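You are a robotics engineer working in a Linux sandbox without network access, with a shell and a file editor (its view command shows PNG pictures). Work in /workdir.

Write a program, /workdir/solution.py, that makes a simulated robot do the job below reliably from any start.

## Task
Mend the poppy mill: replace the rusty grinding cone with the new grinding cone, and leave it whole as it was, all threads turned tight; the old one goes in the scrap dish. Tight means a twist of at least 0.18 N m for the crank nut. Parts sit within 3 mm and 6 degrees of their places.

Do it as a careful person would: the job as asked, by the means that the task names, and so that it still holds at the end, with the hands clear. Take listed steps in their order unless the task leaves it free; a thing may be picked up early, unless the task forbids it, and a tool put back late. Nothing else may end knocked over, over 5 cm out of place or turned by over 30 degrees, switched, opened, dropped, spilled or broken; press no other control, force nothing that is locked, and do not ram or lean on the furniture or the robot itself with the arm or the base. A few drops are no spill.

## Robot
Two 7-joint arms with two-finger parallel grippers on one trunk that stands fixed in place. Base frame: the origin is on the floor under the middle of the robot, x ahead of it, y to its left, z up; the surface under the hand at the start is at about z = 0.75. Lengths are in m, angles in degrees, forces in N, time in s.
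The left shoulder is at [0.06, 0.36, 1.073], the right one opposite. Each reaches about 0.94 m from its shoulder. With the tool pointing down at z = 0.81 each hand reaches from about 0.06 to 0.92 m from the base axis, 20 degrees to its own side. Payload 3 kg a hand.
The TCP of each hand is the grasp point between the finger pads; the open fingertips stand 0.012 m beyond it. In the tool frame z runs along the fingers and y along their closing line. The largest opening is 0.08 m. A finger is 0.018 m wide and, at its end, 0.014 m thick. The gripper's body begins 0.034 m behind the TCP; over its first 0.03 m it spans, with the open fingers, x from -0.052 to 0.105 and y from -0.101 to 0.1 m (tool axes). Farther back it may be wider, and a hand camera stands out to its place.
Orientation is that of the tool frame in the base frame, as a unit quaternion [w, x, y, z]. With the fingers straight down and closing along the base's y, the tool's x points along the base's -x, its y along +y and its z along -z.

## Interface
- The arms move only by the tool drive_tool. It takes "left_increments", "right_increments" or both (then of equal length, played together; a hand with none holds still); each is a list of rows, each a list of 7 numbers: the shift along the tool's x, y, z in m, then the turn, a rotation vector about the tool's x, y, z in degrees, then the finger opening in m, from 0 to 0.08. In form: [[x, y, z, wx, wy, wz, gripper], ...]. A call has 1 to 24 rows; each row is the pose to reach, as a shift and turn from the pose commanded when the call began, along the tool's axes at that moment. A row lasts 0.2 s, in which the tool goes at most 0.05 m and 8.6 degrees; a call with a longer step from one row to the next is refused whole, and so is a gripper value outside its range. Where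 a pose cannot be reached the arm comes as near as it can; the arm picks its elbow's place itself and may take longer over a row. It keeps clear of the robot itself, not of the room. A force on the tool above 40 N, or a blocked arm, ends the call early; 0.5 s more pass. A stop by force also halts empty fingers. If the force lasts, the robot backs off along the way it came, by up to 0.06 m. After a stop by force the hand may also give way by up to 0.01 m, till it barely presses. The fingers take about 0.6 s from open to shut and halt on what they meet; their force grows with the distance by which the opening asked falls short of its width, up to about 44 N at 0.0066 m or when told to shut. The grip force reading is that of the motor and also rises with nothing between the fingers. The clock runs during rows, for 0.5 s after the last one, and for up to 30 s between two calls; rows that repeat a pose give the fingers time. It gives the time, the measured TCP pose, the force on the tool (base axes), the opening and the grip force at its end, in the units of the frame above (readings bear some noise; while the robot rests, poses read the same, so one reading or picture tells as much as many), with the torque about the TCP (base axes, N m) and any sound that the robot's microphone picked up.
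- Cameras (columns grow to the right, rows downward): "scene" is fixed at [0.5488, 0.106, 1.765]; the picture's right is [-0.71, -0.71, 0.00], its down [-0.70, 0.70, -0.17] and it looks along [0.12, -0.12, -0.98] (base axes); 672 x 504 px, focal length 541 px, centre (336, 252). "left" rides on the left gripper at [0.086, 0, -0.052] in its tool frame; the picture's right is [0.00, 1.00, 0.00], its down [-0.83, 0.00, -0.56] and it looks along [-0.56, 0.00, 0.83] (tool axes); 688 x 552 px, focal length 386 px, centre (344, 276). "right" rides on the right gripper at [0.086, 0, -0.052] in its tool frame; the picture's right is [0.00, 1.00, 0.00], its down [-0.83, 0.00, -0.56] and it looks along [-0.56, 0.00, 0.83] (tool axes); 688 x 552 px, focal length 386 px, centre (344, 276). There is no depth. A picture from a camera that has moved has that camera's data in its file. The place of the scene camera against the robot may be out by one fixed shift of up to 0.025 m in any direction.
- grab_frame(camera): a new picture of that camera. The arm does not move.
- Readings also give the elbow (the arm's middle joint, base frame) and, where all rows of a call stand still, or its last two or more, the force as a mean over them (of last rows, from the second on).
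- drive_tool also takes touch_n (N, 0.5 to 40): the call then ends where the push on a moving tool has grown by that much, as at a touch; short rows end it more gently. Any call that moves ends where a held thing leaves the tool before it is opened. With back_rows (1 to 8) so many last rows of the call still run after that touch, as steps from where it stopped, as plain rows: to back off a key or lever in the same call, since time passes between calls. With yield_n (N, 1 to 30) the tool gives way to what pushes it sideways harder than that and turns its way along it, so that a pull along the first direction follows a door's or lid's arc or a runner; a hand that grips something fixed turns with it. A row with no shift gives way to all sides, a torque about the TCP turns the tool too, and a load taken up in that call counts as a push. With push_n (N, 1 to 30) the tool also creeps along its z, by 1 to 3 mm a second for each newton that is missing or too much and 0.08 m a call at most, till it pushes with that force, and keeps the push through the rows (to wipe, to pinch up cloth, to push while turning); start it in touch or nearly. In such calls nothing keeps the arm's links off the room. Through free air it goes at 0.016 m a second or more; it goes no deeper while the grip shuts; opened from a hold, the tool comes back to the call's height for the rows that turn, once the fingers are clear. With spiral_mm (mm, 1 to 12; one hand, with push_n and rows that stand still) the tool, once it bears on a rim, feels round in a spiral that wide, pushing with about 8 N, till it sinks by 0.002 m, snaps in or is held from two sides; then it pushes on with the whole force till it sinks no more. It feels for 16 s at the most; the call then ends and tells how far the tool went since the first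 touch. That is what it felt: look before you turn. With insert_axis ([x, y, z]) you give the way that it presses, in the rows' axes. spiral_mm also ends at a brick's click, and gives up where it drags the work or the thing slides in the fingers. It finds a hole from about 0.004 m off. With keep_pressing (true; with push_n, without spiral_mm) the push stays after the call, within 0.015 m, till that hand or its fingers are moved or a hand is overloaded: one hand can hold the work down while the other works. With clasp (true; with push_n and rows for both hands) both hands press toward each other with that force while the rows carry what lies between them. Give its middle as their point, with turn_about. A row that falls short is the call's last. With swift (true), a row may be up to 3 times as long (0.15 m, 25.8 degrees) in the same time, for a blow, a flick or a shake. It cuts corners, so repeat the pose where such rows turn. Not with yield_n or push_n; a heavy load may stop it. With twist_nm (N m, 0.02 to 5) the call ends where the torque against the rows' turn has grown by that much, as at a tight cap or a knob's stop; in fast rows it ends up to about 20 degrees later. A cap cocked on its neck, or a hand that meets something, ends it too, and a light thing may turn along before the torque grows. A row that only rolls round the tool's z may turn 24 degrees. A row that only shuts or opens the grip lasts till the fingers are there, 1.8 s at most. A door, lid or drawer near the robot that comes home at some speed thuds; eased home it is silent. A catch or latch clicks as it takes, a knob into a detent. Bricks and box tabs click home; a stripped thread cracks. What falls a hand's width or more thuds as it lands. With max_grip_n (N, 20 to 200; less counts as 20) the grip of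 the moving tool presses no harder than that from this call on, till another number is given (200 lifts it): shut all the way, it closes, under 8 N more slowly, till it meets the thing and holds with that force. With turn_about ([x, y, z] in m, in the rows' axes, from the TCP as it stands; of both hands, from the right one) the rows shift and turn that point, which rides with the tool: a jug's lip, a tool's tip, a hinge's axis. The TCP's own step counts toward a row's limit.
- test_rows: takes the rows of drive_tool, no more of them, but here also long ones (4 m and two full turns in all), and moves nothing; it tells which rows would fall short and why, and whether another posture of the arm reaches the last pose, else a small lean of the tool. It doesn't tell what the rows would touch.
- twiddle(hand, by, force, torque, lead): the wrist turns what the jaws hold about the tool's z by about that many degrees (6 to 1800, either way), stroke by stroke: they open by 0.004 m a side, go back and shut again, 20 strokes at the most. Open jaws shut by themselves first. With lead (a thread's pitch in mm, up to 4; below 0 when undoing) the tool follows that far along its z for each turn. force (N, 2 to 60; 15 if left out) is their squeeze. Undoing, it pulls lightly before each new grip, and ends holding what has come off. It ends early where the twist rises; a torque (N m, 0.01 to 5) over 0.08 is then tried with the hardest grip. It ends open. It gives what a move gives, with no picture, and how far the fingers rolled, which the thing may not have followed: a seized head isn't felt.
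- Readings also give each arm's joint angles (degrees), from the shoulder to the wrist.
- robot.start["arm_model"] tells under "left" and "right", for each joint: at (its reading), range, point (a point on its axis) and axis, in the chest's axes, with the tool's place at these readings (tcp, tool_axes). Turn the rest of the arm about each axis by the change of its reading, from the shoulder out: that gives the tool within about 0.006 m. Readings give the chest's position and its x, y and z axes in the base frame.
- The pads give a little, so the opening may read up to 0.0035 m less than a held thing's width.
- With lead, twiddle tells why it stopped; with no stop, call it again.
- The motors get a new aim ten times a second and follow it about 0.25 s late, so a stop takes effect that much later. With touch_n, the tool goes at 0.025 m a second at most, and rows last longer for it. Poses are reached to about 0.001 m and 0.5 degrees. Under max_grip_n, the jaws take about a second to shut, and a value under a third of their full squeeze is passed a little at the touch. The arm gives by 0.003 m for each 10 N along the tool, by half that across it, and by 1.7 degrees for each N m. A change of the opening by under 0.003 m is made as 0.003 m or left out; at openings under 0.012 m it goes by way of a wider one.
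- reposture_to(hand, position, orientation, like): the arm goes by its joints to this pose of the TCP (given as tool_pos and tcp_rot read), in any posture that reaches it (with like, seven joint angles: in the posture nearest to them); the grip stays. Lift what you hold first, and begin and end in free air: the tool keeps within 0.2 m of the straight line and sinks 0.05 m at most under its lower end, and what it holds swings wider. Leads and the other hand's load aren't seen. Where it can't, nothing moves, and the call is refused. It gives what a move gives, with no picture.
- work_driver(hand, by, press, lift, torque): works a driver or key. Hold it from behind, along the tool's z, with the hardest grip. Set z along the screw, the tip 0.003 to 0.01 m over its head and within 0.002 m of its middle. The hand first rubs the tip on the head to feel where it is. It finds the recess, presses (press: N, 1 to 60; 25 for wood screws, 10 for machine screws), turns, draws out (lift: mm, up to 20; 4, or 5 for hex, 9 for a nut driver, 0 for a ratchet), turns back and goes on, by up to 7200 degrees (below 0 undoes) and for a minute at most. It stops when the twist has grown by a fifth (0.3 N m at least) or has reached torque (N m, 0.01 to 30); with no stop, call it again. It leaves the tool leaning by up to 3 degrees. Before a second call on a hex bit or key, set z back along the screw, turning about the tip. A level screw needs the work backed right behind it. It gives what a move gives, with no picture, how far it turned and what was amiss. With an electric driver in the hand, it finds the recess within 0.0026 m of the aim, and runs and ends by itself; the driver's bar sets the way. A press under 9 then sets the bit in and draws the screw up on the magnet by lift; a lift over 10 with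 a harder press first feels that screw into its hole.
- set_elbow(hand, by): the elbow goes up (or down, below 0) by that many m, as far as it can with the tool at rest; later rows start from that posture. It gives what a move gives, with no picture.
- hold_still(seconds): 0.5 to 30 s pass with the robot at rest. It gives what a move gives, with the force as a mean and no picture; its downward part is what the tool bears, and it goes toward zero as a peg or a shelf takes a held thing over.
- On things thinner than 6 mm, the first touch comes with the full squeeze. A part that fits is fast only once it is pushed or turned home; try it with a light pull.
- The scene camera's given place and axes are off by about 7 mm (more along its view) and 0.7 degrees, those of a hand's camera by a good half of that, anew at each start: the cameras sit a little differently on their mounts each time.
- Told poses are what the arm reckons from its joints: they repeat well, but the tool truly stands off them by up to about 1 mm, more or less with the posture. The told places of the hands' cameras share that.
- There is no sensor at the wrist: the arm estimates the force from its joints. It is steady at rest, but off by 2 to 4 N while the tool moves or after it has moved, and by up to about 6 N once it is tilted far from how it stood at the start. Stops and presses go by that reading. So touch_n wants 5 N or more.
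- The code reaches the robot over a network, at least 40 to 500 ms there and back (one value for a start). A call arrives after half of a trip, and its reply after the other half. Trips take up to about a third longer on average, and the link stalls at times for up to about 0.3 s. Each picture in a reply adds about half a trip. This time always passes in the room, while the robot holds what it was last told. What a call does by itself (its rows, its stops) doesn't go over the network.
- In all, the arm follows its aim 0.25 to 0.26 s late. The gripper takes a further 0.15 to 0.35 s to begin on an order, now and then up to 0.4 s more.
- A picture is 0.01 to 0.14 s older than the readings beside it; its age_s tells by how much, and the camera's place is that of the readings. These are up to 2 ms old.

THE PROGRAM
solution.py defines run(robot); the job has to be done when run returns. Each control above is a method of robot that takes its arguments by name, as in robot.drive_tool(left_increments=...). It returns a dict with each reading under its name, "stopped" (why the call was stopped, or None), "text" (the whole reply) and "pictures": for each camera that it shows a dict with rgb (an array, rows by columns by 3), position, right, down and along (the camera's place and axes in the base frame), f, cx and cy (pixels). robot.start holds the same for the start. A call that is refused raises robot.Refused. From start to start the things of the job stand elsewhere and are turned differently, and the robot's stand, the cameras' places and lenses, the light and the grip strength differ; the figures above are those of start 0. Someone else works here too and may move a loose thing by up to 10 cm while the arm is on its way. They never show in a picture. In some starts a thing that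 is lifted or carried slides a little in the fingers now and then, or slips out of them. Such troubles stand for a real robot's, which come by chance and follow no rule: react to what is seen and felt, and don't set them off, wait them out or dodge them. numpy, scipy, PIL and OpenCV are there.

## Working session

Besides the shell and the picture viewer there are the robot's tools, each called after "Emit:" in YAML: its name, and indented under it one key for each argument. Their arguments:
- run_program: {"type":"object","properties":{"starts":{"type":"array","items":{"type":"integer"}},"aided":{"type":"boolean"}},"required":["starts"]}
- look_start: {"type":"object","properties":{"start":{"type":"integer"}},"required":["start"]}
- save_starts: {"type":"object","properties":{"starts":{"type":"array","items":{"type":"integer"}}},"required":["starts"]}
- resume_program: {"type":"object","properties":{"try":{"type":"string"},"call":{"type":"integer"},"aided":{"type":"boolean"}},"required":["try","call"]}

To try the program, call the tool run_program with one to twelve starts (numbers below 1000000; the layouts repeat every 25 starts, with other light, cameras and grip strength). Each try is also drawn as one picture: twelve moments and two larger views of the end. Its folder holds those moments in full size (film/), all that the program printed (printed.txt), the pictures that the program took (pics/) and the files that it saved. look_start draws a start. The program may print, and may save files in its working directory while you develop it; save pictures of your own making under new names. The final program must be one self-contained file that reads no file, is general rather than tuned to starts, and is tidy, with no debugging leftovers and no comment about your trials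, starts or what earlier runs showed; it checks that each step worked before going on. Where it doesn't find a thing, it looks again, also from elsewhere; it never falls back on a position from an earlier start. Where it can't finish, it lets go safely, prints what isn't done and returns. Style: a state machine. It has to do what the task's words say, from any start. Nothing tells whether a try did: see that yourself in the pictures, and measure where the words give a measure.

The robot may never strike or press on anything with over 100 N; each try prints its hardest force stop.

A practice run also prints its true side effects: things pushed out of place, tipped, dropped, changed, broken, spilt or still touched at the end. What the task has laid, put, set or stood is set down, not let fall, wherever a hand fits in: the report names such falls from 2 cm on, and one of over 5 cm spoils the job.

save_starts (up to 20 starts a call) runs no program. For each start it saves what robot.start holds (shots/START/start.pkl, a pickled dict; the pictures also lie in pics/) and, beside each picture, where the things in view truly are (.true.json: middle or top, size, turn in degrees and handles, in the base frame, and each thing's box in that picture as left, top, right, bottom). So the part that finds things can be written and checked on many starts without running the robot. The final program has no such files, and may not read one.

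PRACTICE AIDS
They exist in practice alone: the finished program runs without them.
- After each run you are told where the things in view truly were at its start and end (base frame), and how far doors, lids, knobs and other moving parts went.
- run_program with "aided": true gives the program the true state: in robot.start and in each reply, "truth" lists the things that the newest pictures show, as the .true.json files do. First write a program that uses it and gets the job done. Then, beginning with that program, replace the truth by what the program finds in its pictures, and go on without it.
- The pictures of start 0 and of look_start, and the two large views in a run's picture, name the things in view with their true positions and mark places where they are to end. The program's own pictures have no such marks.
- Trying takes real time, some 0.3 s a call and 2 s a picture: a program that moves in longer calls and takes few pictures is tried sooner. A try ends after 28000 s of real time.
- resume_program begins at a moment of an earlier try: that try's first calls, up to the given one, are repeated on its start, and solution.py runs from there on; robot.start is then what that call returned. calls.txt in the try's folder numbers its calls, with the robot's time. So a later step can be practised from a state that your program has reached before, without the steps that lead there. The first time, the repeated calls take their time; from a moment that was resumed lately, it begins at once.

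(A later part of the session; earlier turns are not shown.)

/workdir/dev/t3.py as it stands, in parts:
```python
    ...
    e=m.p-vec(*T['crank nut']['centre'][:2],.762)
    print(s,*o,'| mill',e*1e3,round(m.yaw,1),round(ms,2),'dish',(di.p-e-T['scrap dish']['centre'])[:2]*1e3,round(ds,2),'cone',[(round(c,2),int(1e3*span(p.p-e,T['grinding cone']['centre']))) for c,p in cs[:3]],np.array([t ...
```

View /workdir/dev/m1.png

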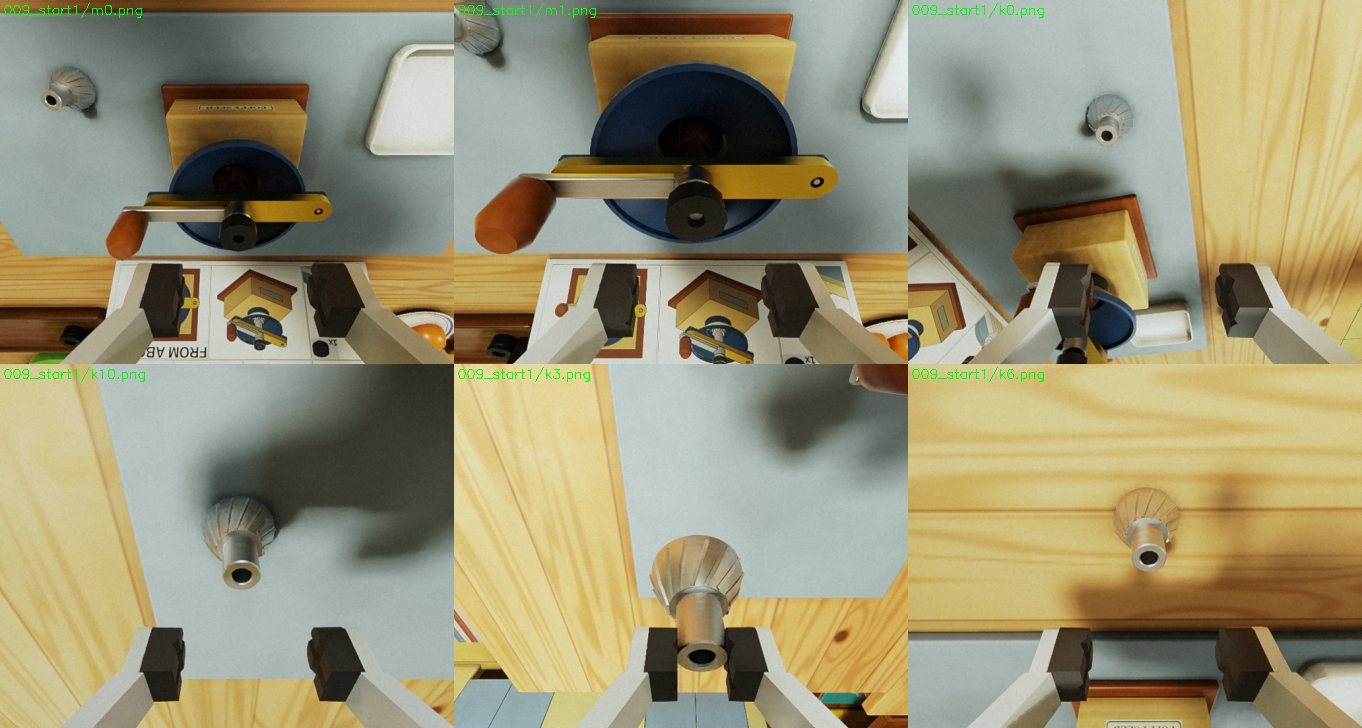

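View /workdir/dev/m2.png

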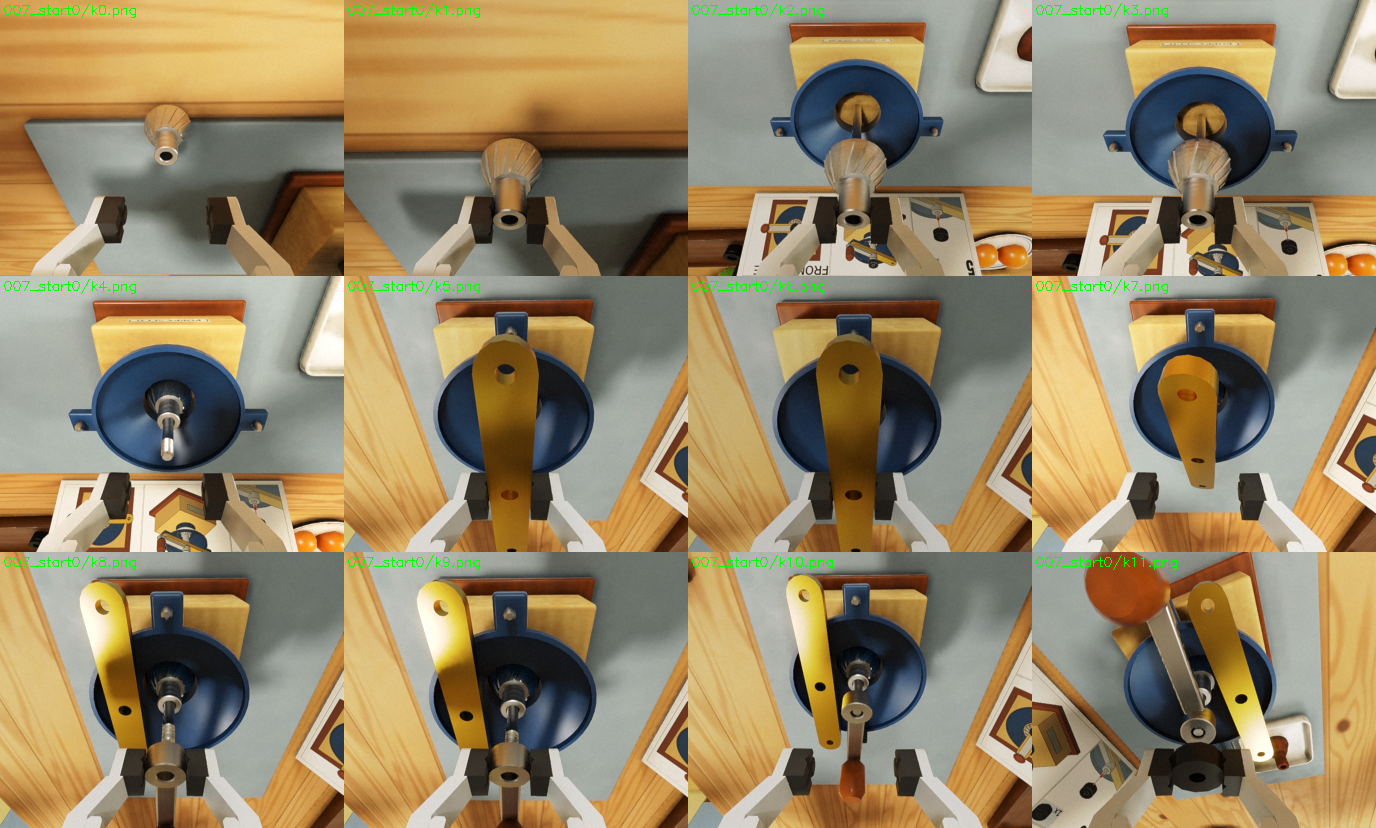

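```bash
cd /workdir/runs; for s in 1 2 3 4 5 6 7 8 9 10 19 20; do echo "== $s"; grep -E "grinding cone|scrap dish" 009_start$s/printed.txt | awk '{$1=$1};1' | uniq | cut -c1-70 | tr '\n' '|' | sed 's/grinding cone/C/g; s/scrap dish/D/g' | cut -c1-520; echo; done; tail -30 008_start0/printed.txt | cut -c1-260
```

```text
== 1
C ([0.695, -0.246, 0.784], -116.0, 0)|D None|C ([0.695, -0.246, 0.784], -116.0, 0)|D ([0.71, 0.125, 0.771], -90.0, 0)|C ([0.695, -0.246, 0.784], -116.0, 0)|C ([0.696, -0.246, 0.784], -113.0, 0)|C ([0.695, -0.246, 0.934], -113.0, 0)|C ([0.516, -0.08, 0.928], -23.0, 0)|C ([0.516, -0.08, 0.778], -23.0, 0)|C ([0.516, -0.08, 0.772], -23.0, 0)|D ([0.71, 0.125, 0.771], -90.0, 0)|

== 2
C ([0.696, -0.208, 0.784], 126.0, 0)|D None|C ([0.696, -0.208, 0.784], 126.0, 0)|D ([0.71, 0.225, 0.771], -90.0, 0)|C ([0.696, -0.208, 0.784], 126.0, 0)|C ([0.696, -0.207, 0.935], 126.0, 0)|C ([0.514, 0.02, 0.935], 126.0, 0)|C ([0.514, 0.021, 0.785], 126.0, 0)|C ([0.514, 0.02, 0.772], 126.0, 0)|D ([0.71, 0.225, 0.771], -90.0, 0)|

== 3
C ([0.638, -0.216, 0.784], 93.0, 0)|D None|C ([0.638, -0.216, 0.784], 93.0, 0)|D ([0.71, 0.125, 0.771], -90.0, 0)|C ([0.638, -0.216, 0.784], 93.0, 0)|C ([0.638, -0.215, 0.784], 93.0, 0)|C ([0.637, -0.216, 0.935], 93.0, 0)|C ([0.588, -0.162, 0.772], 99.0, 0)|D ([0.71, 0.125, 0.771], -90.0, 0)|

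== 4
C ([0.705, -0.199, 0.784], 165.0, 0)|D None|C ([0.705, -0.199, 0.784], 165.0, 0)|D ([0.71, 0.125, 0.771], -90.0, 0)|C ([0.705, -0.199, 0.784], 165.0, 0)|C ([0.705, -0.198, 0.784], 158.0, 0)|C ([0.705, -0.199, 0.927], 157.0, 0)|C ([0.515, -0.08, 0.927], -113.0, 1)|C ([0.515, -0.079, 0.777], -113.0, 1)|C ([0.516, -0.079, 0.772], -113.0, 0)|D ([0.71, 0.125, 0.771], -90.0, 0)|

== 5
C ([0.645, -0.118, 0.784], 54.0, 0)|D None|C ([0.645, -0.118, 0.784], 54.0, 0)|D ([0.71, 0.125, 0.771], -90.0, 0)|C ([0.645, -0.118, 0.784], 54.0, 0)|C ([0.645, -0.118, 0.935], 54.0, 0)|C ([0.515, -0.081, 0.934], 54.0, 0)|C ([0.515, -0.08, 0.784], 54.0, 0)|C ([0.516, -0.08, 0.772], 54.0, 0)|D ([0.71, 0.125, 0.771], -90.0, 0)|

== 6
C ([0.699, -0.057, 0.784], 158.0, 0)|D None|C ([0.699, -0.057, 0.784], 158.0, 0)|D ([0.71, 0.275, 0.771], -90.0, 0)|C ([0.699, -0.057, 0.784], 158.0, 0)|C ([0.698, -0.057, 0.784], 158.0, 0)|C ([0.698, -0.057, 0.934], 158.0, 0)|C ([0.515, 0.071, 0.935], -112.0, 0)|C ([0.514, 0.071, 0.784], -112.0, 0)|C ([0.515, 0.07, 0.772], -112.0, 0)|D ([0.71, 0.275, 0.771], -90.0, 0)|

== 7
C ([0.642, -0.051, 0.784], 161.0, 0)|D None|C ([0.642, -0.051, 0.784], 161.0, 0)|D ([0.71, 0.225, 0.771], -90.0, 0)|C ([0.642, -0.051, 0.784], 161.0, 0)|C ([0.642, -0.05, 0.784], 158.0, 0)|C ([0.641, -0.05, 0.934], 158.0, 0)|C ([0.515, 0.02, 0.935], 158.0, 0)|C ([0.515, 0.021, 0.785], 158.0, 0)|C ([0.515, 0.021, 0.772], 158.0, 0)|D ([0.71, 0.225, 0.771], -90.0, 0)|

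== 8
C ([0.785, -0.051, 0.784], -112.0, 0)|D None|C ([0.785, -0.051, 0.784], -112.0, 0)|D ([0.76, 0.325, 0.771], -90.0, 0)|C ([0.785, -0.051, 0.784], -112.0, 0)|C ([0.795, -0.05, 0.784], -116.0, 0)|D ([0.76, 0.325, 0.771], -90.0, 0)|

== 9
C ([0.727, -0.151, 0.784], 21.0, 0)|D None|C ([0.727, -0.151, 0.784], 21.0, 0)|D ([0.71, 0.225, 0.771], -90.0, 0)|C ([0.727, -0.151, 0.784], 21.0, 0)|C ([0.728, -0.151, 0.784], 21.0, 0)|C ([0.727, -0.151, 0.935], 21.0, 0)|C ([0.515, 0.02, 0.934], 111.0, 1)|C ([0.516, 0.02, 0.784], 112.0, 1)|C ([0.516, 0.02, 0.772], 112.0, 0)|D ([0.71, 0.225, 0.771], -90.0, 0)|

== 10
C ([0.656, -0.138, 0.784], -47.0, 0)|D None|C ([0.656, -0.138, 0.784], -47.0, 0)|D ([0.71, 0.225, 0.771], -90.0, 0)|C ([0.656, -0.138, 0.784], -47.0, 0)|C ([0.656, -0.138, 0.935], -47.0, 0)|C ([0.515, 0.02, 0.935], 43.0, 0)|C ([0.515, 0.02, 0.784], 43.0, 0)|C ([0.516, 0.02, 0.772], 43.0, 0)|D ([0.71, 0.225, 0.771], -90.0, 0)|

== 19
C ([0.68, -0.203, 0.784], 67.0, 0)|D None|C ([0.68, -0.203, 0.784], 67.0, 0)|D ([0.71, 0.275, 0.771], -90.0, 0)|C ([0.68, -0.203, 0.784], 67.0, 0)|C ([0.68, -0.203, 0.935], 67.0, 0)|C ([0.515, 0.071, 0.935], 67.0, 0)|C ([0.514, 0.07, 0.785], 67.0, 0)|C ([0.515, 0.07, 0.772], 67.0, 0)|D ([0.71, 0.275, 0.771], -90.0, 0)|

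== 20
C ([0.647, 0.032, 0.784], 177.0, 0)|D None|C ([0.647, 0.032, 0.784], 177.0, 0)|D ([0.71, 0.275, 0.771], -90.0, 0)|C ([0.647, 0.032, 0.784], 177.0, 0)|C ([0.646, 0.033, 0.935], 177.0, 0)|C ([0.514, 0.07, 0.934], 177.0, 0)|C ([0.515, 0.07, 0.784], 177.0, 0)|C ([0.515, 0.071, 0.772], 177.0, 0)|D ([0.71, 0.275, 0.771], -90.0, 0)|

[35.9] do: p[0.7645 0.0188 0.9043] e[  -0.     0.2 -100. ] dp[-0.5  0.   0. ] de[0.1 0.1 0.3] f[-3.   0.3 -0.1] t[ 0.02 -0.4   0.26] gap 0.0266 gf 26.6 q4,7 55.6,-67.0  
        crank nut ([0.765, 0.02, 0.898], -114.0, 0)
        poppy mill ([0.765, 0.02, 0.832], -90.0, 0)
[37.5] open: p[0.7645 0.0188 0.9043] e[  -0.     0.2 -100. ] dp[-0.5  0.   0. ] de[0.1 0.1 0.3] f[-2.1  0.  -0.8] t[-0.03 -0.28 -0.02] gap 0.0395 gf 0.1 q4,7 55.7,-67.1  
[38.6] grip: p[0.7645 0.0188 0.9043] e[  -0.     0.2 -100. ] dp[-0.5  0.   0. ] de[0.1 0.1 0.3] f[-4.1  2.   1.4] t[-0.1  -0.31 -0.06] gap 0.0262 gf 44.3 q4,7 55.6,-67.1  
[39.5] do: p[0.7645 0.0188 0.9043] e[  -0.     0.2 -101.9] dp[-0.5  0.   0. ] de[0.1 0.1 1.3] f[-1.5 -0.9 -1. ] t[-0.05 -0.34  0.49] gap 0.0262 gf 44.3 q4,7 55.6,-68.9  
[40.4] do: p[0.7645 0.0188 0.9043] e[   0.1    0.1 -105.1] dp[-0.5  0.   0. ] de[0.  0.1 1.1] f[-4.   0.9  2.2] t[-0.04 -0.04  0.61] gap 0.0266 gf 43.8 q4,7 55.6,-72.0  
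        crank nut ([0.765, 0.02, 0.898], -117.0, 0)
        poppy mill ([0.765, 0.02, 0.832], -90.0, 0)
[41.6] do: p[0.7644 0.0187 0.9042] e[   0.1    0.1 -108. ] dp[-0.6 -0.1 -0.1] de[0.  0.1 1.3] f[-2.2 -0.2 -0.3] t[0.15 0.17 0.43] gap 0.0266 gf 43.6 q4,7 55.7,-74.8  
[42.5] do: p[0.7644 0.0188 0.9043] e[   0.1    0.1 -111.2] dp[-0.6  0.   0. ] de[0.  0.1 1.1] f[-1.1 -0.7 -1.4] t[-0.26 -0.33  0.45] gap 0.027 gf 44.0 q4,7 55.7,-77.8  
        crank nut ([0.765, 0.02, 0.898], -118.0, 0)
        poppy mill ([0.765, 0.02, 0.832], -90.0, 0)
[43.8] do: p[0.7644 0.0189 0.9043] e[   0.1    0.1 -114.3] dp[-0.6  0.1  0. ] de[0.  0.1 0.9] f[-1.3 -0.1 -2.1] t[0.07 0.03 0.51] gap 0.027 gf 44.3 q4,7 55.7,-80.8  
[44.7] do: p[0.7643 0.0187 0.9043] e[   0.     0.3 -117.3] dp[-0.7 -0.1  0. ] de[0.2 0.  0.9] f[-3.7  0.3 -1.7] t[-0.17 -0.75  0.17] gap 0.027 gf 43.8 q4,7 55.7,-83.7  
        crank nut ([0.765, 0.02, 0.898], -118.0, 0)
        poppy mill ([0.765, 0.02, 0.832], -90.0, 0)
[45.9] do: p[0.7645 0.0191 0.9043] e[   0.     0.3 -120.7] dp[-0.5  0.3  0. ] de[0.2 0.  0.6] f[-8.7  4.7  1. ] t[-0.05  0.    0.28] gap 0.027 gf 44.0 q4,7 55.6,-86.9  
[46.8] do: p[0.7641 0.0185 0.9043] e[   0.     0.3 -123.5] dp[-0.9 -0.3  0. ] de[0.2 0.  0.7] f[-7.2  1.6 -2.1] t[-0.05 -0.34  0.24] gap 0.027 gf 44.0 q4,7 55.7,-89.6  
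        crank nut ([0.765, 0.02, 0.898], -119.0, 0)
        poppy mill ([0.765, 0.02, 0.832], -90.0, 0)
[48.0] do: p[0.7645 0.0191 0.9043] e[  -0.1    0.2 -126.8] dp[-0.5  0.3  0. ] de[0.1 0.1 0.5] f[-8.7  2.5 -0.3] t[-0.21 -0.51 -0.01] gap 0.027 gf 44.0 q4,7 55.6,-92.8  
[49.1] do: p[0.7641 0.0187 0.9043] e[  -0.     0.3 -129.9] dp[-0.9 -0.1  0. ] de[ 0.2 -0.   0.3] f[-4.8 -1.6 -1.3] t[-0.1  -0.35  0.  ] gap 0.0266 gf 43.4 q4,7 55.9,-95.7  
        crank nut ([0.765, 0.02, 0.898], -119.0, 0)
        poppy mill ([0.765, 0.02, 0.832], -90.0, 0)
[51.6] open: p[0.7642 0.0188 0.9044] e[  -0.     0.3 -130.2] dp[-0.8  0.   0.1] de[ 0.2 -0.   0. ] f[-2.7 -0.4 -1.2] t[-0.08 -0.3  -0.14] gap 0.0395 gf 0.0 q4,7 55.9,-95.9  
[54.2] push: p[0.7642 0.0188 0.9044] e[   0.     0.1 -130.5] dp[-0.8 -3.   0.1] de[ 0.   0.1 -0.2] f[-5.2 -4.2  0. ] t[-0.04 -0.12 -0.21] gap 0.0266 gf 44.4 q4,7 55.8,-96.2  
        crank nut ([0.765, 0.02, 0.898], -119.0, 0)
        poppy mill ([0.765, 0.02, 0.832], -90.0, 0)
[56.3] open: p[0.7642 0.0188 0.9044] e[  -0.1    0.2 -130.5] dp[-0.8 -3.   0.1] de[ 0.1  0.1 -0.2] f[-2.6 -0.4 -1.1] t[-0.08 -0.3  -0.13] gap 0.0407 gf 0.0 q4,7 55.8,-96.2  
```

```bash
cd /workdir/runs; cat 008_start0/solution.py | sed -n '/^def run/,$p'; cat 007_start0/solution.py | sed -n '/^def run/,$p'; grep -v "^ " 007_start0/printed.txt | cut -c1-230 | head -40
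```

```text
def run(robot):
    a = Arm(robot, 'left'); T = truth(robot.start)
    x, y, _ = T['crank nut']['centre']
    a.move([x-.02, y, 0.97], down(-30)); a.move([x, y, 0.95], down(-60), g=0.042); a.log('over')
    a.move([x, y, 0.904], step=0.015); a.log('at nut')
    a.grip(0, max_grip_n=30); a.log('grip')
    for k in range(4):
        a.roll(1.5); a.log('undo'); 
    a.roll(84, 0.0003); a.log('undo'); a.snap('t0'); a.tr('crank nut')
    a.roll(-50, -0.0002); a.log('do');  a.snap('t0'); a.tr('crank nut')
    a.roll(-60, -0.0002, astep=3, twist_nm=0.25); a.log('do'); a.snap('t1'); a.tr('crank nut')
    for k in range(14):
        a.roll(-2.5); a.log('do'); 
        if k % 2: a.snap('t2'); a.tr('crank nut', 'poppy mill')
    a.grip(0.04); a.log('open')
    a.grip(0, max_grip_n=200); a.log('grip')
    for k in range(10):
        a.roll(-3); a.log('do')
        if k % 2: a.snap('t2'); a.tr('crank nut', 'poppy mill')
    a.grip(0.04); a.log('open'); a.grip(0)
    a.move(a.cp + [0, 0.003, 0], step=0.001); a.log('push'); a.snap('t2'); a.tr('crank nut', 'poppy mill')
    a.grip(0.04); a.log('open')
def run(robot):
    a = Arm(robot, 'left'); b = Arm(robot, 'right'); x, y = 0.765, 0.02
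    b.move([0.42, -0.48, 1.12])
    a.move([0.633, -0.185, 0.95], down(0), g=0.045); a.move([0.633, -0.185, 0.86]); a.snap('k0')
    a.move([0.633, -0.185, 0.8095], step=0.02); a.log('at cone'); a.grip(0, max_grip_n=30); a.log('grip'); a.snap('k1')
    a.move([0.633, -0.185, 0.96]); a.move([x, y, 0.957]); a.log('over'); a.snap('k2'); a.tr('grinding cone')
    a.move([x, y, 0.935], step=0.002, touch_n=6); a.log('in'); a.snap('k3'); a.tr('grinding cone')
    a.move([x, y, 0.868], step=0.004, touch_n=8); a.log('in'); a.tr('grinding cone')
    a.grip(0.04); a.move([x, y, 0.93]); a.snap('k4'); a.tr('grinding cone')
    a.move([0.6, 0.1, 0.93], down(-45)); a.move([0.46, 0.1, 0.82], down(-90), g=0.045); a.move([0.46, 0.1, 0.7635], step=0.015); a.log('at bridge')
    a.grip(0); a.log('grip'); a.move([0.46, 0.1, 0.85]); a.move([0.64, 0.05, 0.93]); a.move([x, y, 0.922]); a.log('over'); a.snap('k5'); a.tr('bearing bridge')
    a.move([x, y, 0.872], step=0.003, touch_n=7); a.log('in'); a.snap('k6'); a.tr('bearing bridge')
    a.grip(0.045); a.move([x, y, 0.94]); a.snap('k7'); a.tr('bearing bridge')
    a.move([0.62, 0.15, 0.94]); a.move([0.501, 0.281, 0.83]); a.move([0.501, 0.281, 0.7645], step=0.015); a.log('at hub')
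    a.grip(0); a.log('grip'); a.move([0.5, 0.28, 0.86]); a.move([0.66, 0.1, 0.94]); a.move([x, y, 0.923]); a.log('over'); a.snap('k8'); a.tr('mill crank')
    a.move([x, y, 0.884], step=0.003, touch_n=7); a.log('in'); a.snap('k9'); a.tr('mill crank')
    a.grip(0.045); a.move([x, y, 0.95]); a.snap('k10'); a.tr('mill crank')
    a.move([0.6, 0.1, 0.94], down(-45)); a.move([0.559, 0.1, 0.82], down(0)); a.move([0.559, 0.1, 0.7645], step=0.015); a.log('at nut')
    a.grip(0); a.log('grip'); a.move([0.56, 0.1, 0.94], down(40)); a.move([x, y, 0.93], down(70)); a.log('over'); a.snap('k11'); a.tr('crank nut')
    a.move([x, y, 0.905], step=0.002, touch_n=6); a.log('in'); a.snap('k12'); a.tr('crank nut')
    a.move(a.cp - [0, 0, 0.001]); a.log('press')
    for k in range(5):
        a.roll(-270, -0.00125*270/360, g=0.0, max_grip_n=20, twist_nm=0.3); a.log(f'turn{k}')
        a.snap(f'v{k}'); a.tr('crank nut')
        if a.o['stopped']: break
        a.roll(270, g=0.038); a.log('ret')
[174.4] at cone: p[ 0.6318 -0.1844  0.8096] e[ 0.3 -0.2 -0.5] dp[-1.2  0.6  0.1] de[ 0.3 -0.2 -0.5] f[-0.6 -0.8 -0.3] t[-0.08  0.01 -0.01] gap 0.0445 gf 0.1 q4,7 50.5,45.7  ['stops so far: 1, the hardest at 40 N']
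[177.0] grip: p[ 0.6315 -0.1843  0.8082] e[ 0.3 -0.2 -0.6] dp[-1.5  0.7 -1.3] de[ 0.3 -0.2 -0.6] f[-0.6 -0.7 -0.9] t[-0.04 -0.05  0.05] gap 0.0175 gf 26.7 q4,7 50.5,45.7  ['stops so far: 1, the hardest at 40 N']
[180.8] over: p[0.7642 0.0193 0.957 ] e[ 0.2 -0.1 -0.1] dp[-0.8 -0.7  0. ] de[ 0.2 -0.1 -0.1] f[ 0.  -1.4 -0.2] t[ 0.14  0.07 -0.13] gap 0.0175 gf 26.2 q4,7 53.2,27.3  ['stops so far: 1, the hardest at 40 N']
[184.1] in: p[0.7647 0.0196 0.9348] e[ 0.3 -0.2 -0.1] dp[-0.3 -0.4 -0.2] de[ 0.3 -0.2 -0.1] f[ 0.2 -1.  -1.3] t[ 0.09  0.03 -0.04] gap 0.0175 gf 26.6 q4,7 54.9,27.4  ['stops so far: 1, the hardest at 40 N']
[188.5] in: p[0.7644 0.0201 0.8683] e[ 0.3 -0.2 -0.1] dp[-0.6  0.1  0.3] de[ 0.3 -0.2 -0.1] f[-1.2  0.2 -0.3] t[-0.04 -0.03 -0.04] gap 0.0175 gf 26.5 q4,7 57.2,27.6  ['stops so far: 1, the hardest at 40 N']
[196.8] at bridge: p[0.4605 0.1015 0.7632] e[ -0.    0.5 -90.5] dp[ 0.5  1.5 -0.3] de[ 0.5 -0.  -0.5] f[-1.9  0.8 -1.2] t[-0.16 -0.08 -0.12] gap 0.0445 gf 0.0 q4,7 138.5,-40.4  ['stops so far: 1, the hardest at 40 N']
[199.2] grip: p[0.4607 0.1019 0.7628] e[  0.1   0.4 -90.5] dp[ 0.7  1.9 -0.7] de[ 0.4 -0.1 -0.5] f[-2.1  1.  -0.9] t[-0.12 -0.16 -0.14] gap 0.0217 gf 26.1 q4,7 138.5,-40.4  ['stops so far: 1, the hardest at 40 N']
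[204.2] over: p[0.7639 0.0189 0.9225] e[  0.1   0.2 -90.4] dp[-1.1 -1.1  0.5] de[ 0.2 -0.1 -0.4] f[-1.7  0.1 -3.1] t[-0.06 -0.17 -0.08] gap 0.0217 gf 25.9 q4,7 55.5,-58.7  ['stops so far: 1, the hardest at 40 N']
[206.4] in: p[0.764  0.0189 0.9146] e[  0.1   0.2 -90.4] dp[-1.  -1.1  0. ] de[ 0.2 -0.1 -0.4] f[-1.3 -0.2 -1. ] t[-0.02 -0.18  0.  ] gap 0.0217 gf 25.8 q4,7 55.7,-58.7 stopped in row 6 (left hand): the force on the tool changed b
[215.2] at hub: p[0.5028 0.282  0.7651] e[  0.2   0.2 -90.5] dp[1.8 1.  0.6] de[ 0.2 -0.2 -0.5] f[-1.5  1.7 -0.1] t[-0.3  -0.24  0.  ] gap 0.0448 gf 0.0 q4,7 144.1,-66.5  ['stops so far: 1, the hardest at 40 N']
[217.5] grip: p[0.5026 0.2818 0.7643] e[  0.2   0.2 -90.4] dp[ 1.6  0.8 -0.2] de[ 0.2 -0.2 -0.4] f[-1.4  1.4 -0.7] t[-0.26 -0.1  -0.19] gap 0.0217 gf 26.1 q4,7 144.1,-66.4  ['stops so far: 1, the hardest at 40 N']
[223.5] over: p[0.7643 0.0204 0.9221] e[  0.2   0.3 -90.4] dp[-0.7  0.4 -0.9] de[ 0.3 -0.2 -0.4] f[-2.   0.1 -0.4] t[-0.04 -0.11  0.03] gap 0.0217 gf 25.9 q4,7 55.8,-58.4  ['stops so far: 1, the hardest at 40 N']
[225.7] in: p[0.7644 0.0196 0.9153] e[  0.2   0.3 -90.4] dp[-0.6 -0.4  0. ] de[ 0.3 -0.2 -0.4] f[-1.5 -0.3  0.5] t[ 0.11 -0.21 -0.13] gap 0.0217 gf 25.8 q4,7 55.7,-58.3 stopped in row 5 (left hand): the force on the tool changed b
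[235.3] at nut: p[0.5585 0.1013 0.7651] e[ 0.3 -0.2 -0.3] dp[-0.5  1.3  0.6] de[ 0.3 -0.2 -0.3] f[-1.3 -0.4 -1.6] t[ 0.05 -0.18  0.11] gap 0.0445 gf 0.0 q4,7 122.5,32.5  ['stops so far: 1, the hardest at 40 N']
[237.7] grip: p[0.5585 0.1014 0.7651] e[ 0.3 -0.1 -0.3] dp[-0.5  1.4  0.6] de[ 0.3 -0.1 -0.3] f[-1.5 -0.3 -1.5] t[ 0.02 -0.2   0.12] gap 0.0255 gf 26.4 q4,7 122.5,32.5  ['stops so far: 1, the hardest at 40 N']
[241.7] over: p[0.7645 0.0197 0.9306] e[-0.1 -0.5 69.6] dp[-0.5 -0.3  0.6] de[ 0.5 -0.2 -0.4] f[-2.6 -1.4 -0.4] t[ 0.13 -0.05 -0.04] gap 0.0255 gf 26.4 q4,7 55.5,94.3  ['stops so far: 1, the hardest at 40 N']
[244.9] in: p[0.7649 0.0193 0.9127] e[-0.  -0.4 69.6] dp[-0.1 -0.7  0. ] de[ 0.4 -0.2 -0.4] f[ 2.2 -1.6 -0.3] t[0.13 0.16 0.09] gap 0.0255 gf 26.6 q4,7 55.9,94.3 stopped in row 11 (left hand): the force on the tool changed by as m
[246.1] press: p[0.7649 0.0193 0.9127] e[-0.  -0.4 69.6] dp[-0.1 -0.7  1. ] de[ 0.4 -0.2 -0.4] f[ 2.3 -1.5 -0.2] t[0.12 0.18 0.11] gap 0.0255 gf 26.5 q4,7 55.9,94.3  ['stops so far: 1, the hardest at 40 N']
[249.4] turn0: p[0.7656 0.0195 0.9119] e[ -0.3   0.3 159.5] dp[ 0.6 -0.5  1.1] de[ 0.2 -0.4 -0.5] f[ 4.9 -1.3  0.5] t[-0.06 -0.15  0.01] gap 0.0255 gf 22.1 q4,7 55.3,-163.5  ['stops so far: 1, the hardest at 40 N']
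[253.9] ret: p[0.7641 0.0198 0.9112] e[-0.1 -0.1 70. ] dp[-0.9 -0.2  0.4] de[ 0.1 -0.1  0. ] f[-1.3 -0.2 -1.3] t[ 0.   -0.07 -0.05] gap 0.0376 gf 0.1 q4,7 56.2,93.4  ['stops so far: 1, the hardest at 40 N']
[260.2] turn1: p[0.7651 0.0199 0.9107] e[ -0.2   0.3 159.5] dp[ 0.1 -0.1  0.9] de[ 0.1 -0.4 -0.5] f[ 8.1 -1.1 -1. ] t[-0.28  0.02  0.05] gap 0.0255 gf 17.1 q4,7 55.5,-164.0  ['stops so far: 1, the hardest at 40 N']
[265.0] ret: p[0.7646 0.0198 0.9102] e[ 0.  -0.2 70.2] dp[-0.4 -0.2  0.4] de[ 0.2 -0.   0.2] f[-0.8  0.1 -0.8] t[-0.17 -0.17 -0.09] gap 0.0376 gf 0.0 q4,7 56.2,93.1  ['stops so far: 1, the hardest at 40 N']
[269.3] turn2: p[0.7647 0.0196 0.9093] e[ -0.3   0.2 159.4] dp[-0.3 -0.4  0.4] de[ 0.2 -0.3 -0.6] f[ 1.3  3.3 -0.3] t[-0.16 -0.13 -0.02] gap 0.0255 gf 16.5 q4,7 55.7,-164.4  ['stops so far: 1, the hardest at 40 N']
[273.2] ret: p[0.7643 0.0192 0.9091] e[ 0.1 -0.2 70. ] dp[-0.7 -0.8  0.2] de[0.3 0.  0. ] f[-1.5 -0.8 -1.9] t[-0.06 -0.01 -0.12] gap 0.0376 gf 0.1 q4,7 56.1,92.7  ['stops so far: 1, the hardest at 40 N']
[279.3] turn3: p[0.7654 0.0191 0.9084] e[ -0.2   0.3 159.4] dp[ 0.4 -0.9  0.5] de[ 0.1 -0.4 -0.6] f[ 5.5  0.2 -0.6] t[-0.16  0.04 -0.02] gap 0.0255 gf 17.2 q4,7 55.4,-164.6  ['stops so far: 1, the hardest at 40 N']
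[283.7] ret: p[0.7641 0.0201 0.9085] e[-0.1 -0.2 70. ] dp[-0.9  0.1  0.6] de[ 0.1 -0.2  0. ] f[-3.2 -1.6 -1.3] t[ 0.09 -0.45 -0.18] gap 0.0376 gf 0.0 q4,7 57.1,92.4  ['stops so far: 1, the hardest at 40 N']
[289.8] turn4: p[0.7647 0.0197 0.9077] e[ -0.2   0.3 159.4] dp[-0.3 -0.3  0.7] de[ 0.1 -0.4 -0.6] f[ 4.  -2.3 -1.8] t[-0.15  0.06 -0.09] gap 0.0255 gf 17.5 q4,7 56.0,-164.6  ['stops so far: 1, the hardest at 40 N']
[294.5] ret: p[0.7647 0.02   0.9077] e[ 0.1 -0.1 70.3] dp[-0.3 -0.   0.7] de[0.1 0.1 0.3] f[-1.9  0.7 -0.4] t[-0.3  -0.24  0.02] gap 0.0376 gf 0.0 q4,7 56.0,92.5  ['stops so far: 1, the hardest at 40 N']
```

```bash
cd /workdir/runs; head -50 008_start0/printed.txt | grep -v poppy | cut -c1-200; tail -5 008_start0/calls.txt
```

```text
[4.0] over: p[0.7648 0.0198 0.9504] e[ -0.    0.3 -60.3] dp[-0.2 -0.2  0.4] de[ 0.2  0.1 -0.3] f[-1.5  0.3 -1.8] t[ 0.   -0.14  0.02] gap 0.0422 gf 0.0 q4,7 52.8,-29.4  
[5.5] at nut: p[0.7647 0.0198 0.9039] e[  0.1  -0.1 -60. ] dp[-0.3 -0.2 -0.1] de[-0.1 -0.1 -0. ] f[-2.  -0.4  0.4] t[-0.17 -0.17  0.08] gap 0.0422 gf 0.1 q4,7 56.3,-28.8  
[8.1] grip: p[0.7647 0.0197 0.904 ] e[  0.1  -0.1 -60.1] dp[-0.3 -0.3  0. ] de[-0.1 -0.1 -0.1] f[-2.1 -0.5  0.2] t[-0.18 -0.15  0.02] gap 0.0262 gf 25.8 q4,7 56.4,-28.8  
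[9.0] undo: p[0.7647 0.0197 0.904 ] e[  0.1  -0.1 -58.8] dp[-0.3 -0.3  0. ] de[-0.1 -0.1 -0.3] f[-4.4 -1.7  0.1] t[ 0.02 -0.14 -0.24] gap 0.0262 gf 26.4 q4,7 56.3,-27.7  
[9.9] undo: p[0.7647 0.0197 0.904 ] e[  0.1   0.1 -57.4] dp[-0.3 -0.3  0. ] de[ 0.1 -0.1 -0.4] f[-4.7 -2.4 -0.4] t[ 0.08 -0.22 -0.12] gap 0.0262 gf 26.3 q4,7 56.3,-26.3  
[10.8] undo: p[0.7648 0.0197 0.904 ] e[  0.2  -0.  -55.9] dp[-0.2 -0.3  0. ] de[ 0.  -0.2 -0.4] f[-4.9 -1.9 -0.6] t[ 0.   -0.14 -0.1 ] gap 0.0262 gf 26.6 q4,7 56.3,-24.9  
[11.7] undo: p[0.7648 0.0197 0.904 ] e[  0.1   0.1 -54.4] dp[-0.2 -0.3  0. ] de[ 0.1 -0.1 -0.4] f[-3.9 -2.8 -1.2] t[-0.07 -0.08 -0.13] gap 0.0262 gf 26.2 q4,7 56.3,-23.5  
[13.2] undo: p[0.7647 0.0194 0.9042] e[ 0.   0.1 30.1] dp[-0.3 -0.6 -0.1] de[-0.   0.1  0.1] f[-3.8 -0.6 -0.6] t[-0.43 -0.03  0.01] gap 0.0262 gf 25.7 q4,7 56.1,56.5  
        crank nut ([0.765, 0.02, 0.898], 1.0, 0)
[15.3] do: p[0.7658 0.0191 0.9041] e[  0.3   0.1 -19.9] dp[ 0.8 -0.9  0. ] de[ 0.3 -0.1  0.1] f[ 2.  -2.9 -2.3] t[ 0.05 -0.22 -0.01] gap 0.0255 gf 26.0 q4,7 55.4,9.2  
        crank nut ([0.765, 0.02, 0.898], -43.0, 0)
[20.1] do: p[0.765  0.0188 0.9043] e[  0.2  -0.  -65.3] dp[0. 0. 0.] de[0. 0. 0.] f[-3.   0.3  0.4] t[-0.35 -0.16 -0.12] gap 0.0255 gf 26.1 q4,7 56.0,-34.0 stopped in row 16 (left hand): the torque gr
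        crank nut ([0.765, 0.02, 0.898], -88.0, 0)
[21.3] do: p[0.765  0.0188 0.9043] e[  0.2  -0.1 -67.2] dp[0. 0. 0.] de[-0.1 -0.1  0.6] f[-2.3  0.8  0.5] t[-0.14 -0.07  0.14] gap 0.0255 gf 26.3 q4,7 56.0,-35.9  
[22.2] do: p[0.765  0.0188 0.9043] e[  0.1  -0.1 -69.9] dp[0. 0. 0.] de[-0.1  0.1  0.4] f[-3.2  1.5  0.1] t[-0.03 -0.36  0.08] gap 0.0255 gf 26.1 q4,7 56.0,-38.5  
        crank nut ([0.765, 0.02, 0.898], -93.0, 0)
[23.5] do: p[0.7649 0.0188 0.9043] e[  0.1  -0.1 -71.9] dp[-0.1  0.   0. ] de[-0.1  0.1  0.8] f[-3.6  1.6  0.7] t[-0.41 -0.07  0.33] gap 0.0255 gf 26.5 q4,7 55.9,-40.4  
[24.4] do: p[0.7649 0.0188 0.9043] e[ -0.   -0.2 -74.6] dp[-0.1  0.   0. ] de[-0.2  0.1  0.6] f[-2.   0.1  0. ] t[-0.4  -0.23  0.18] gap 0.0255 gf 26.3 q4,7 55.9,-43.0  
        crank nut ([0.765, 0.02, 0.898], -97.0, 0)
[25.8] do: p[0.7648 0.0188 0.9043] e[  0.2  -0.  -77.2] dp[-0.2  0.   0. ] de[-0.  -0.   0.5] f[-1.2  0.9 -0.2] t[-0.16 -0.06  0.25] gap 0.0255 gf 26.0 q4,7 55.9,-45.3  
[26.7] do: p[0.7648 0.0188 0.9043] e[  0.2  -0.  -79.7] dp[-0.2  0.   0. ] de[-0.  -0.   0.6] f[-2.1  1.6 -0.2] t[-0.17 -0.09  0.44] gap 0.0255 gf 26.2 q4,7 55.9,-47.7  
        crank nut ([0.765, 0.02, 0.898], -102.0, 0)
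[27.9] do: p[0.7648 0.0188 0.9043] e[  0.2  -0.  -81.9] dp[-0.2  0.   0. ] de[-0.  -0.   0.9] f[-3.4  1.2  0.1] t[-0.21 -0.31  0.2 ] gap 0.0255 gf 26.2 q4,7 55.8,-49.9  
[28.8] do: p[0.7648 0.0188 0.9043] e[ -0.   -0.2 -84.3] dp[-0.2  0.   0. ] de[-0.2  0.2  0.9] f[-2.6  0.8 -0.4] t[ 0.05 -0.01  0.33] gap 0.0255 gf 26.2 q4,7 55.7,-52.2  
        crank nut ([0.765, 0.02, 0.898], -106.0, 0)
[30.0] do: p[0.7647 0.0188 0.9043] e[ -0.   -0.2 -86.9] dp[-0.3  0.   0. ] de[-0.2  0.2  0.8] f[-0.7 -0.9 -1.1] t[-0.31 -0.25  0.42] gap 0.0255 gf 25.9 q4,7 55.7,-54.7  
[31.0] do: p[0.7647 0.0188 0.9043] e[ -0.   -0.2 -89.2] dp[-0.3  0.   0. ] de[-0.2  0.2  1.1] f[-1.9  0.6 -1. ] t[-0.11 -0.03  0.49] gap 0.0255 gf 26.2 q4,7 55.7,-56.9  
        crank nut ([0.765, 0.02, 0.898], -111.0, 0)
[32.2] do: p[0.7646 0.0188 0.9043] e[  0.1   0.1 -91.6] dp[-0.4  0.   0. ] de[0.  0.1 1.1] f[-1.1 -0.1 -1.1] t[ 0.13 -0.01  0.59] gap 0.0255 gf 26.4 q4,7 55.8,-59.2  
[33.1] do: p[0.7646 0.0187 0.9043] e[  0.    0.  -94.4] dp[-0.4 -0.1  0. ] de[-0.   0.2  0.9] f[-2.4  0.8 -0.6] t[-0.34 -0.27  0.48] gap 0.0258 gf 27.6 q4,7 55.7,-61.8  
        crank nut ([0.765, 0.02, 0.898], -113.0, 0)
[34.4] do: p[0.7646 0.0187 0.9043] e[  0.    0.  -96.8] dp[-0.4 -0.1  0. ] de[-0.   0.2  0.9] f[-1.2 -1.1 -0.2] t[-0.19 -0.09  0.53] gap 0.0262 gf 29.1 q4,7 55.6,-64.1  
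[35.9] do: p[0.7645 0.0188 0.9043] e[  -0.     0.2 -100. ] dp[-0.5  0.   0. ] de[0.1 0.1 0.3] f[-3.   0.3 -0.1] t[ 0.02 -0.4   0.26] gap 0.0266 gf 26.6 q4,7 55.6,-67.0  
        crank nut ([0.765, 0.02, 0.898], -114.0, 0)
[37.5] open: p[0.7645 0.0188 0.9043] e[  -0.     0.2 -100. ] dp[-0.5  0.   0. ] de[0.1 0.1 0.3] f[-2.1  0.  -0.8] t[-0.03 -0.28 -0.02] gap 0.0395 gf 0.1 q4,7 55.7,-67.1  
[38.6] grip: p[0.7645 0.0188 0.9043] e[  -0.     0.2 -100. ] dp[-0.5  0.   0. ] de[0.1 0.1 0.3] f[-4.1  2.   1.4] t[-0.1  -0.31 -0.06] gap 0.0262 gf 44.3 q4,7 55.6,-67.1  
[39.5] do: p[0.7645 0.0188 0.9043] e[  -0.     0.2 -101.9] dp[-0.5  0.   0. ] de[0.1 0.1 1.3] f[-1.5 -0.9 -1. ] t[-0.05 -0.34  0.49] gap 0.0262 gf 44.3 q4,7 55.6,-68.9  
[40.4] do: p[0.7645 0.0188 0.9043] e[   0.1    0.1 -105.1] dp[-0.5  0.   0. ] de[0.  0.1 1.1] f[-4.   0.9  2.2] t[-0.04 -0.04  0.61] gap 0.0266 gf 43.8 q4,7 55.6,-72.0  
        crank nut ([0.765, 0.02, 0.898], -117.0, 0)
[41.6] do: p[0.7644 0.0187 0.9042] e[   0.1    0.1 -108. ] dp[-0.6 -0.1 -0.1] de[0.  0.1 1.3] f[-2.2 -0.2 -0.3] t[0.15 0.17 0.43] gap 0.0266 gf 43.6 q4,7 55.7,-74.8  
[42.5] do: p[0.7644 0.0188 0.9043] e[   0.1    0.1 -111.2] dp[-0.6  0.   0. ] de[0.  0.1 1.1] f[-1.1 -0.7 -1.4] t[-0.26 -0.33  0.45] gap 0.027 gf 44.0 q4,7 55.7,-77.8  
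        crank nut ([0.765, 0.02, 0.898], -118.0, 0)
53 51.6 s drive_tool
54 52.9 s drive_tool
55 54.2 s drive_tool
56 54.4 s grab_frame
57 56.3 s drive_tool
```

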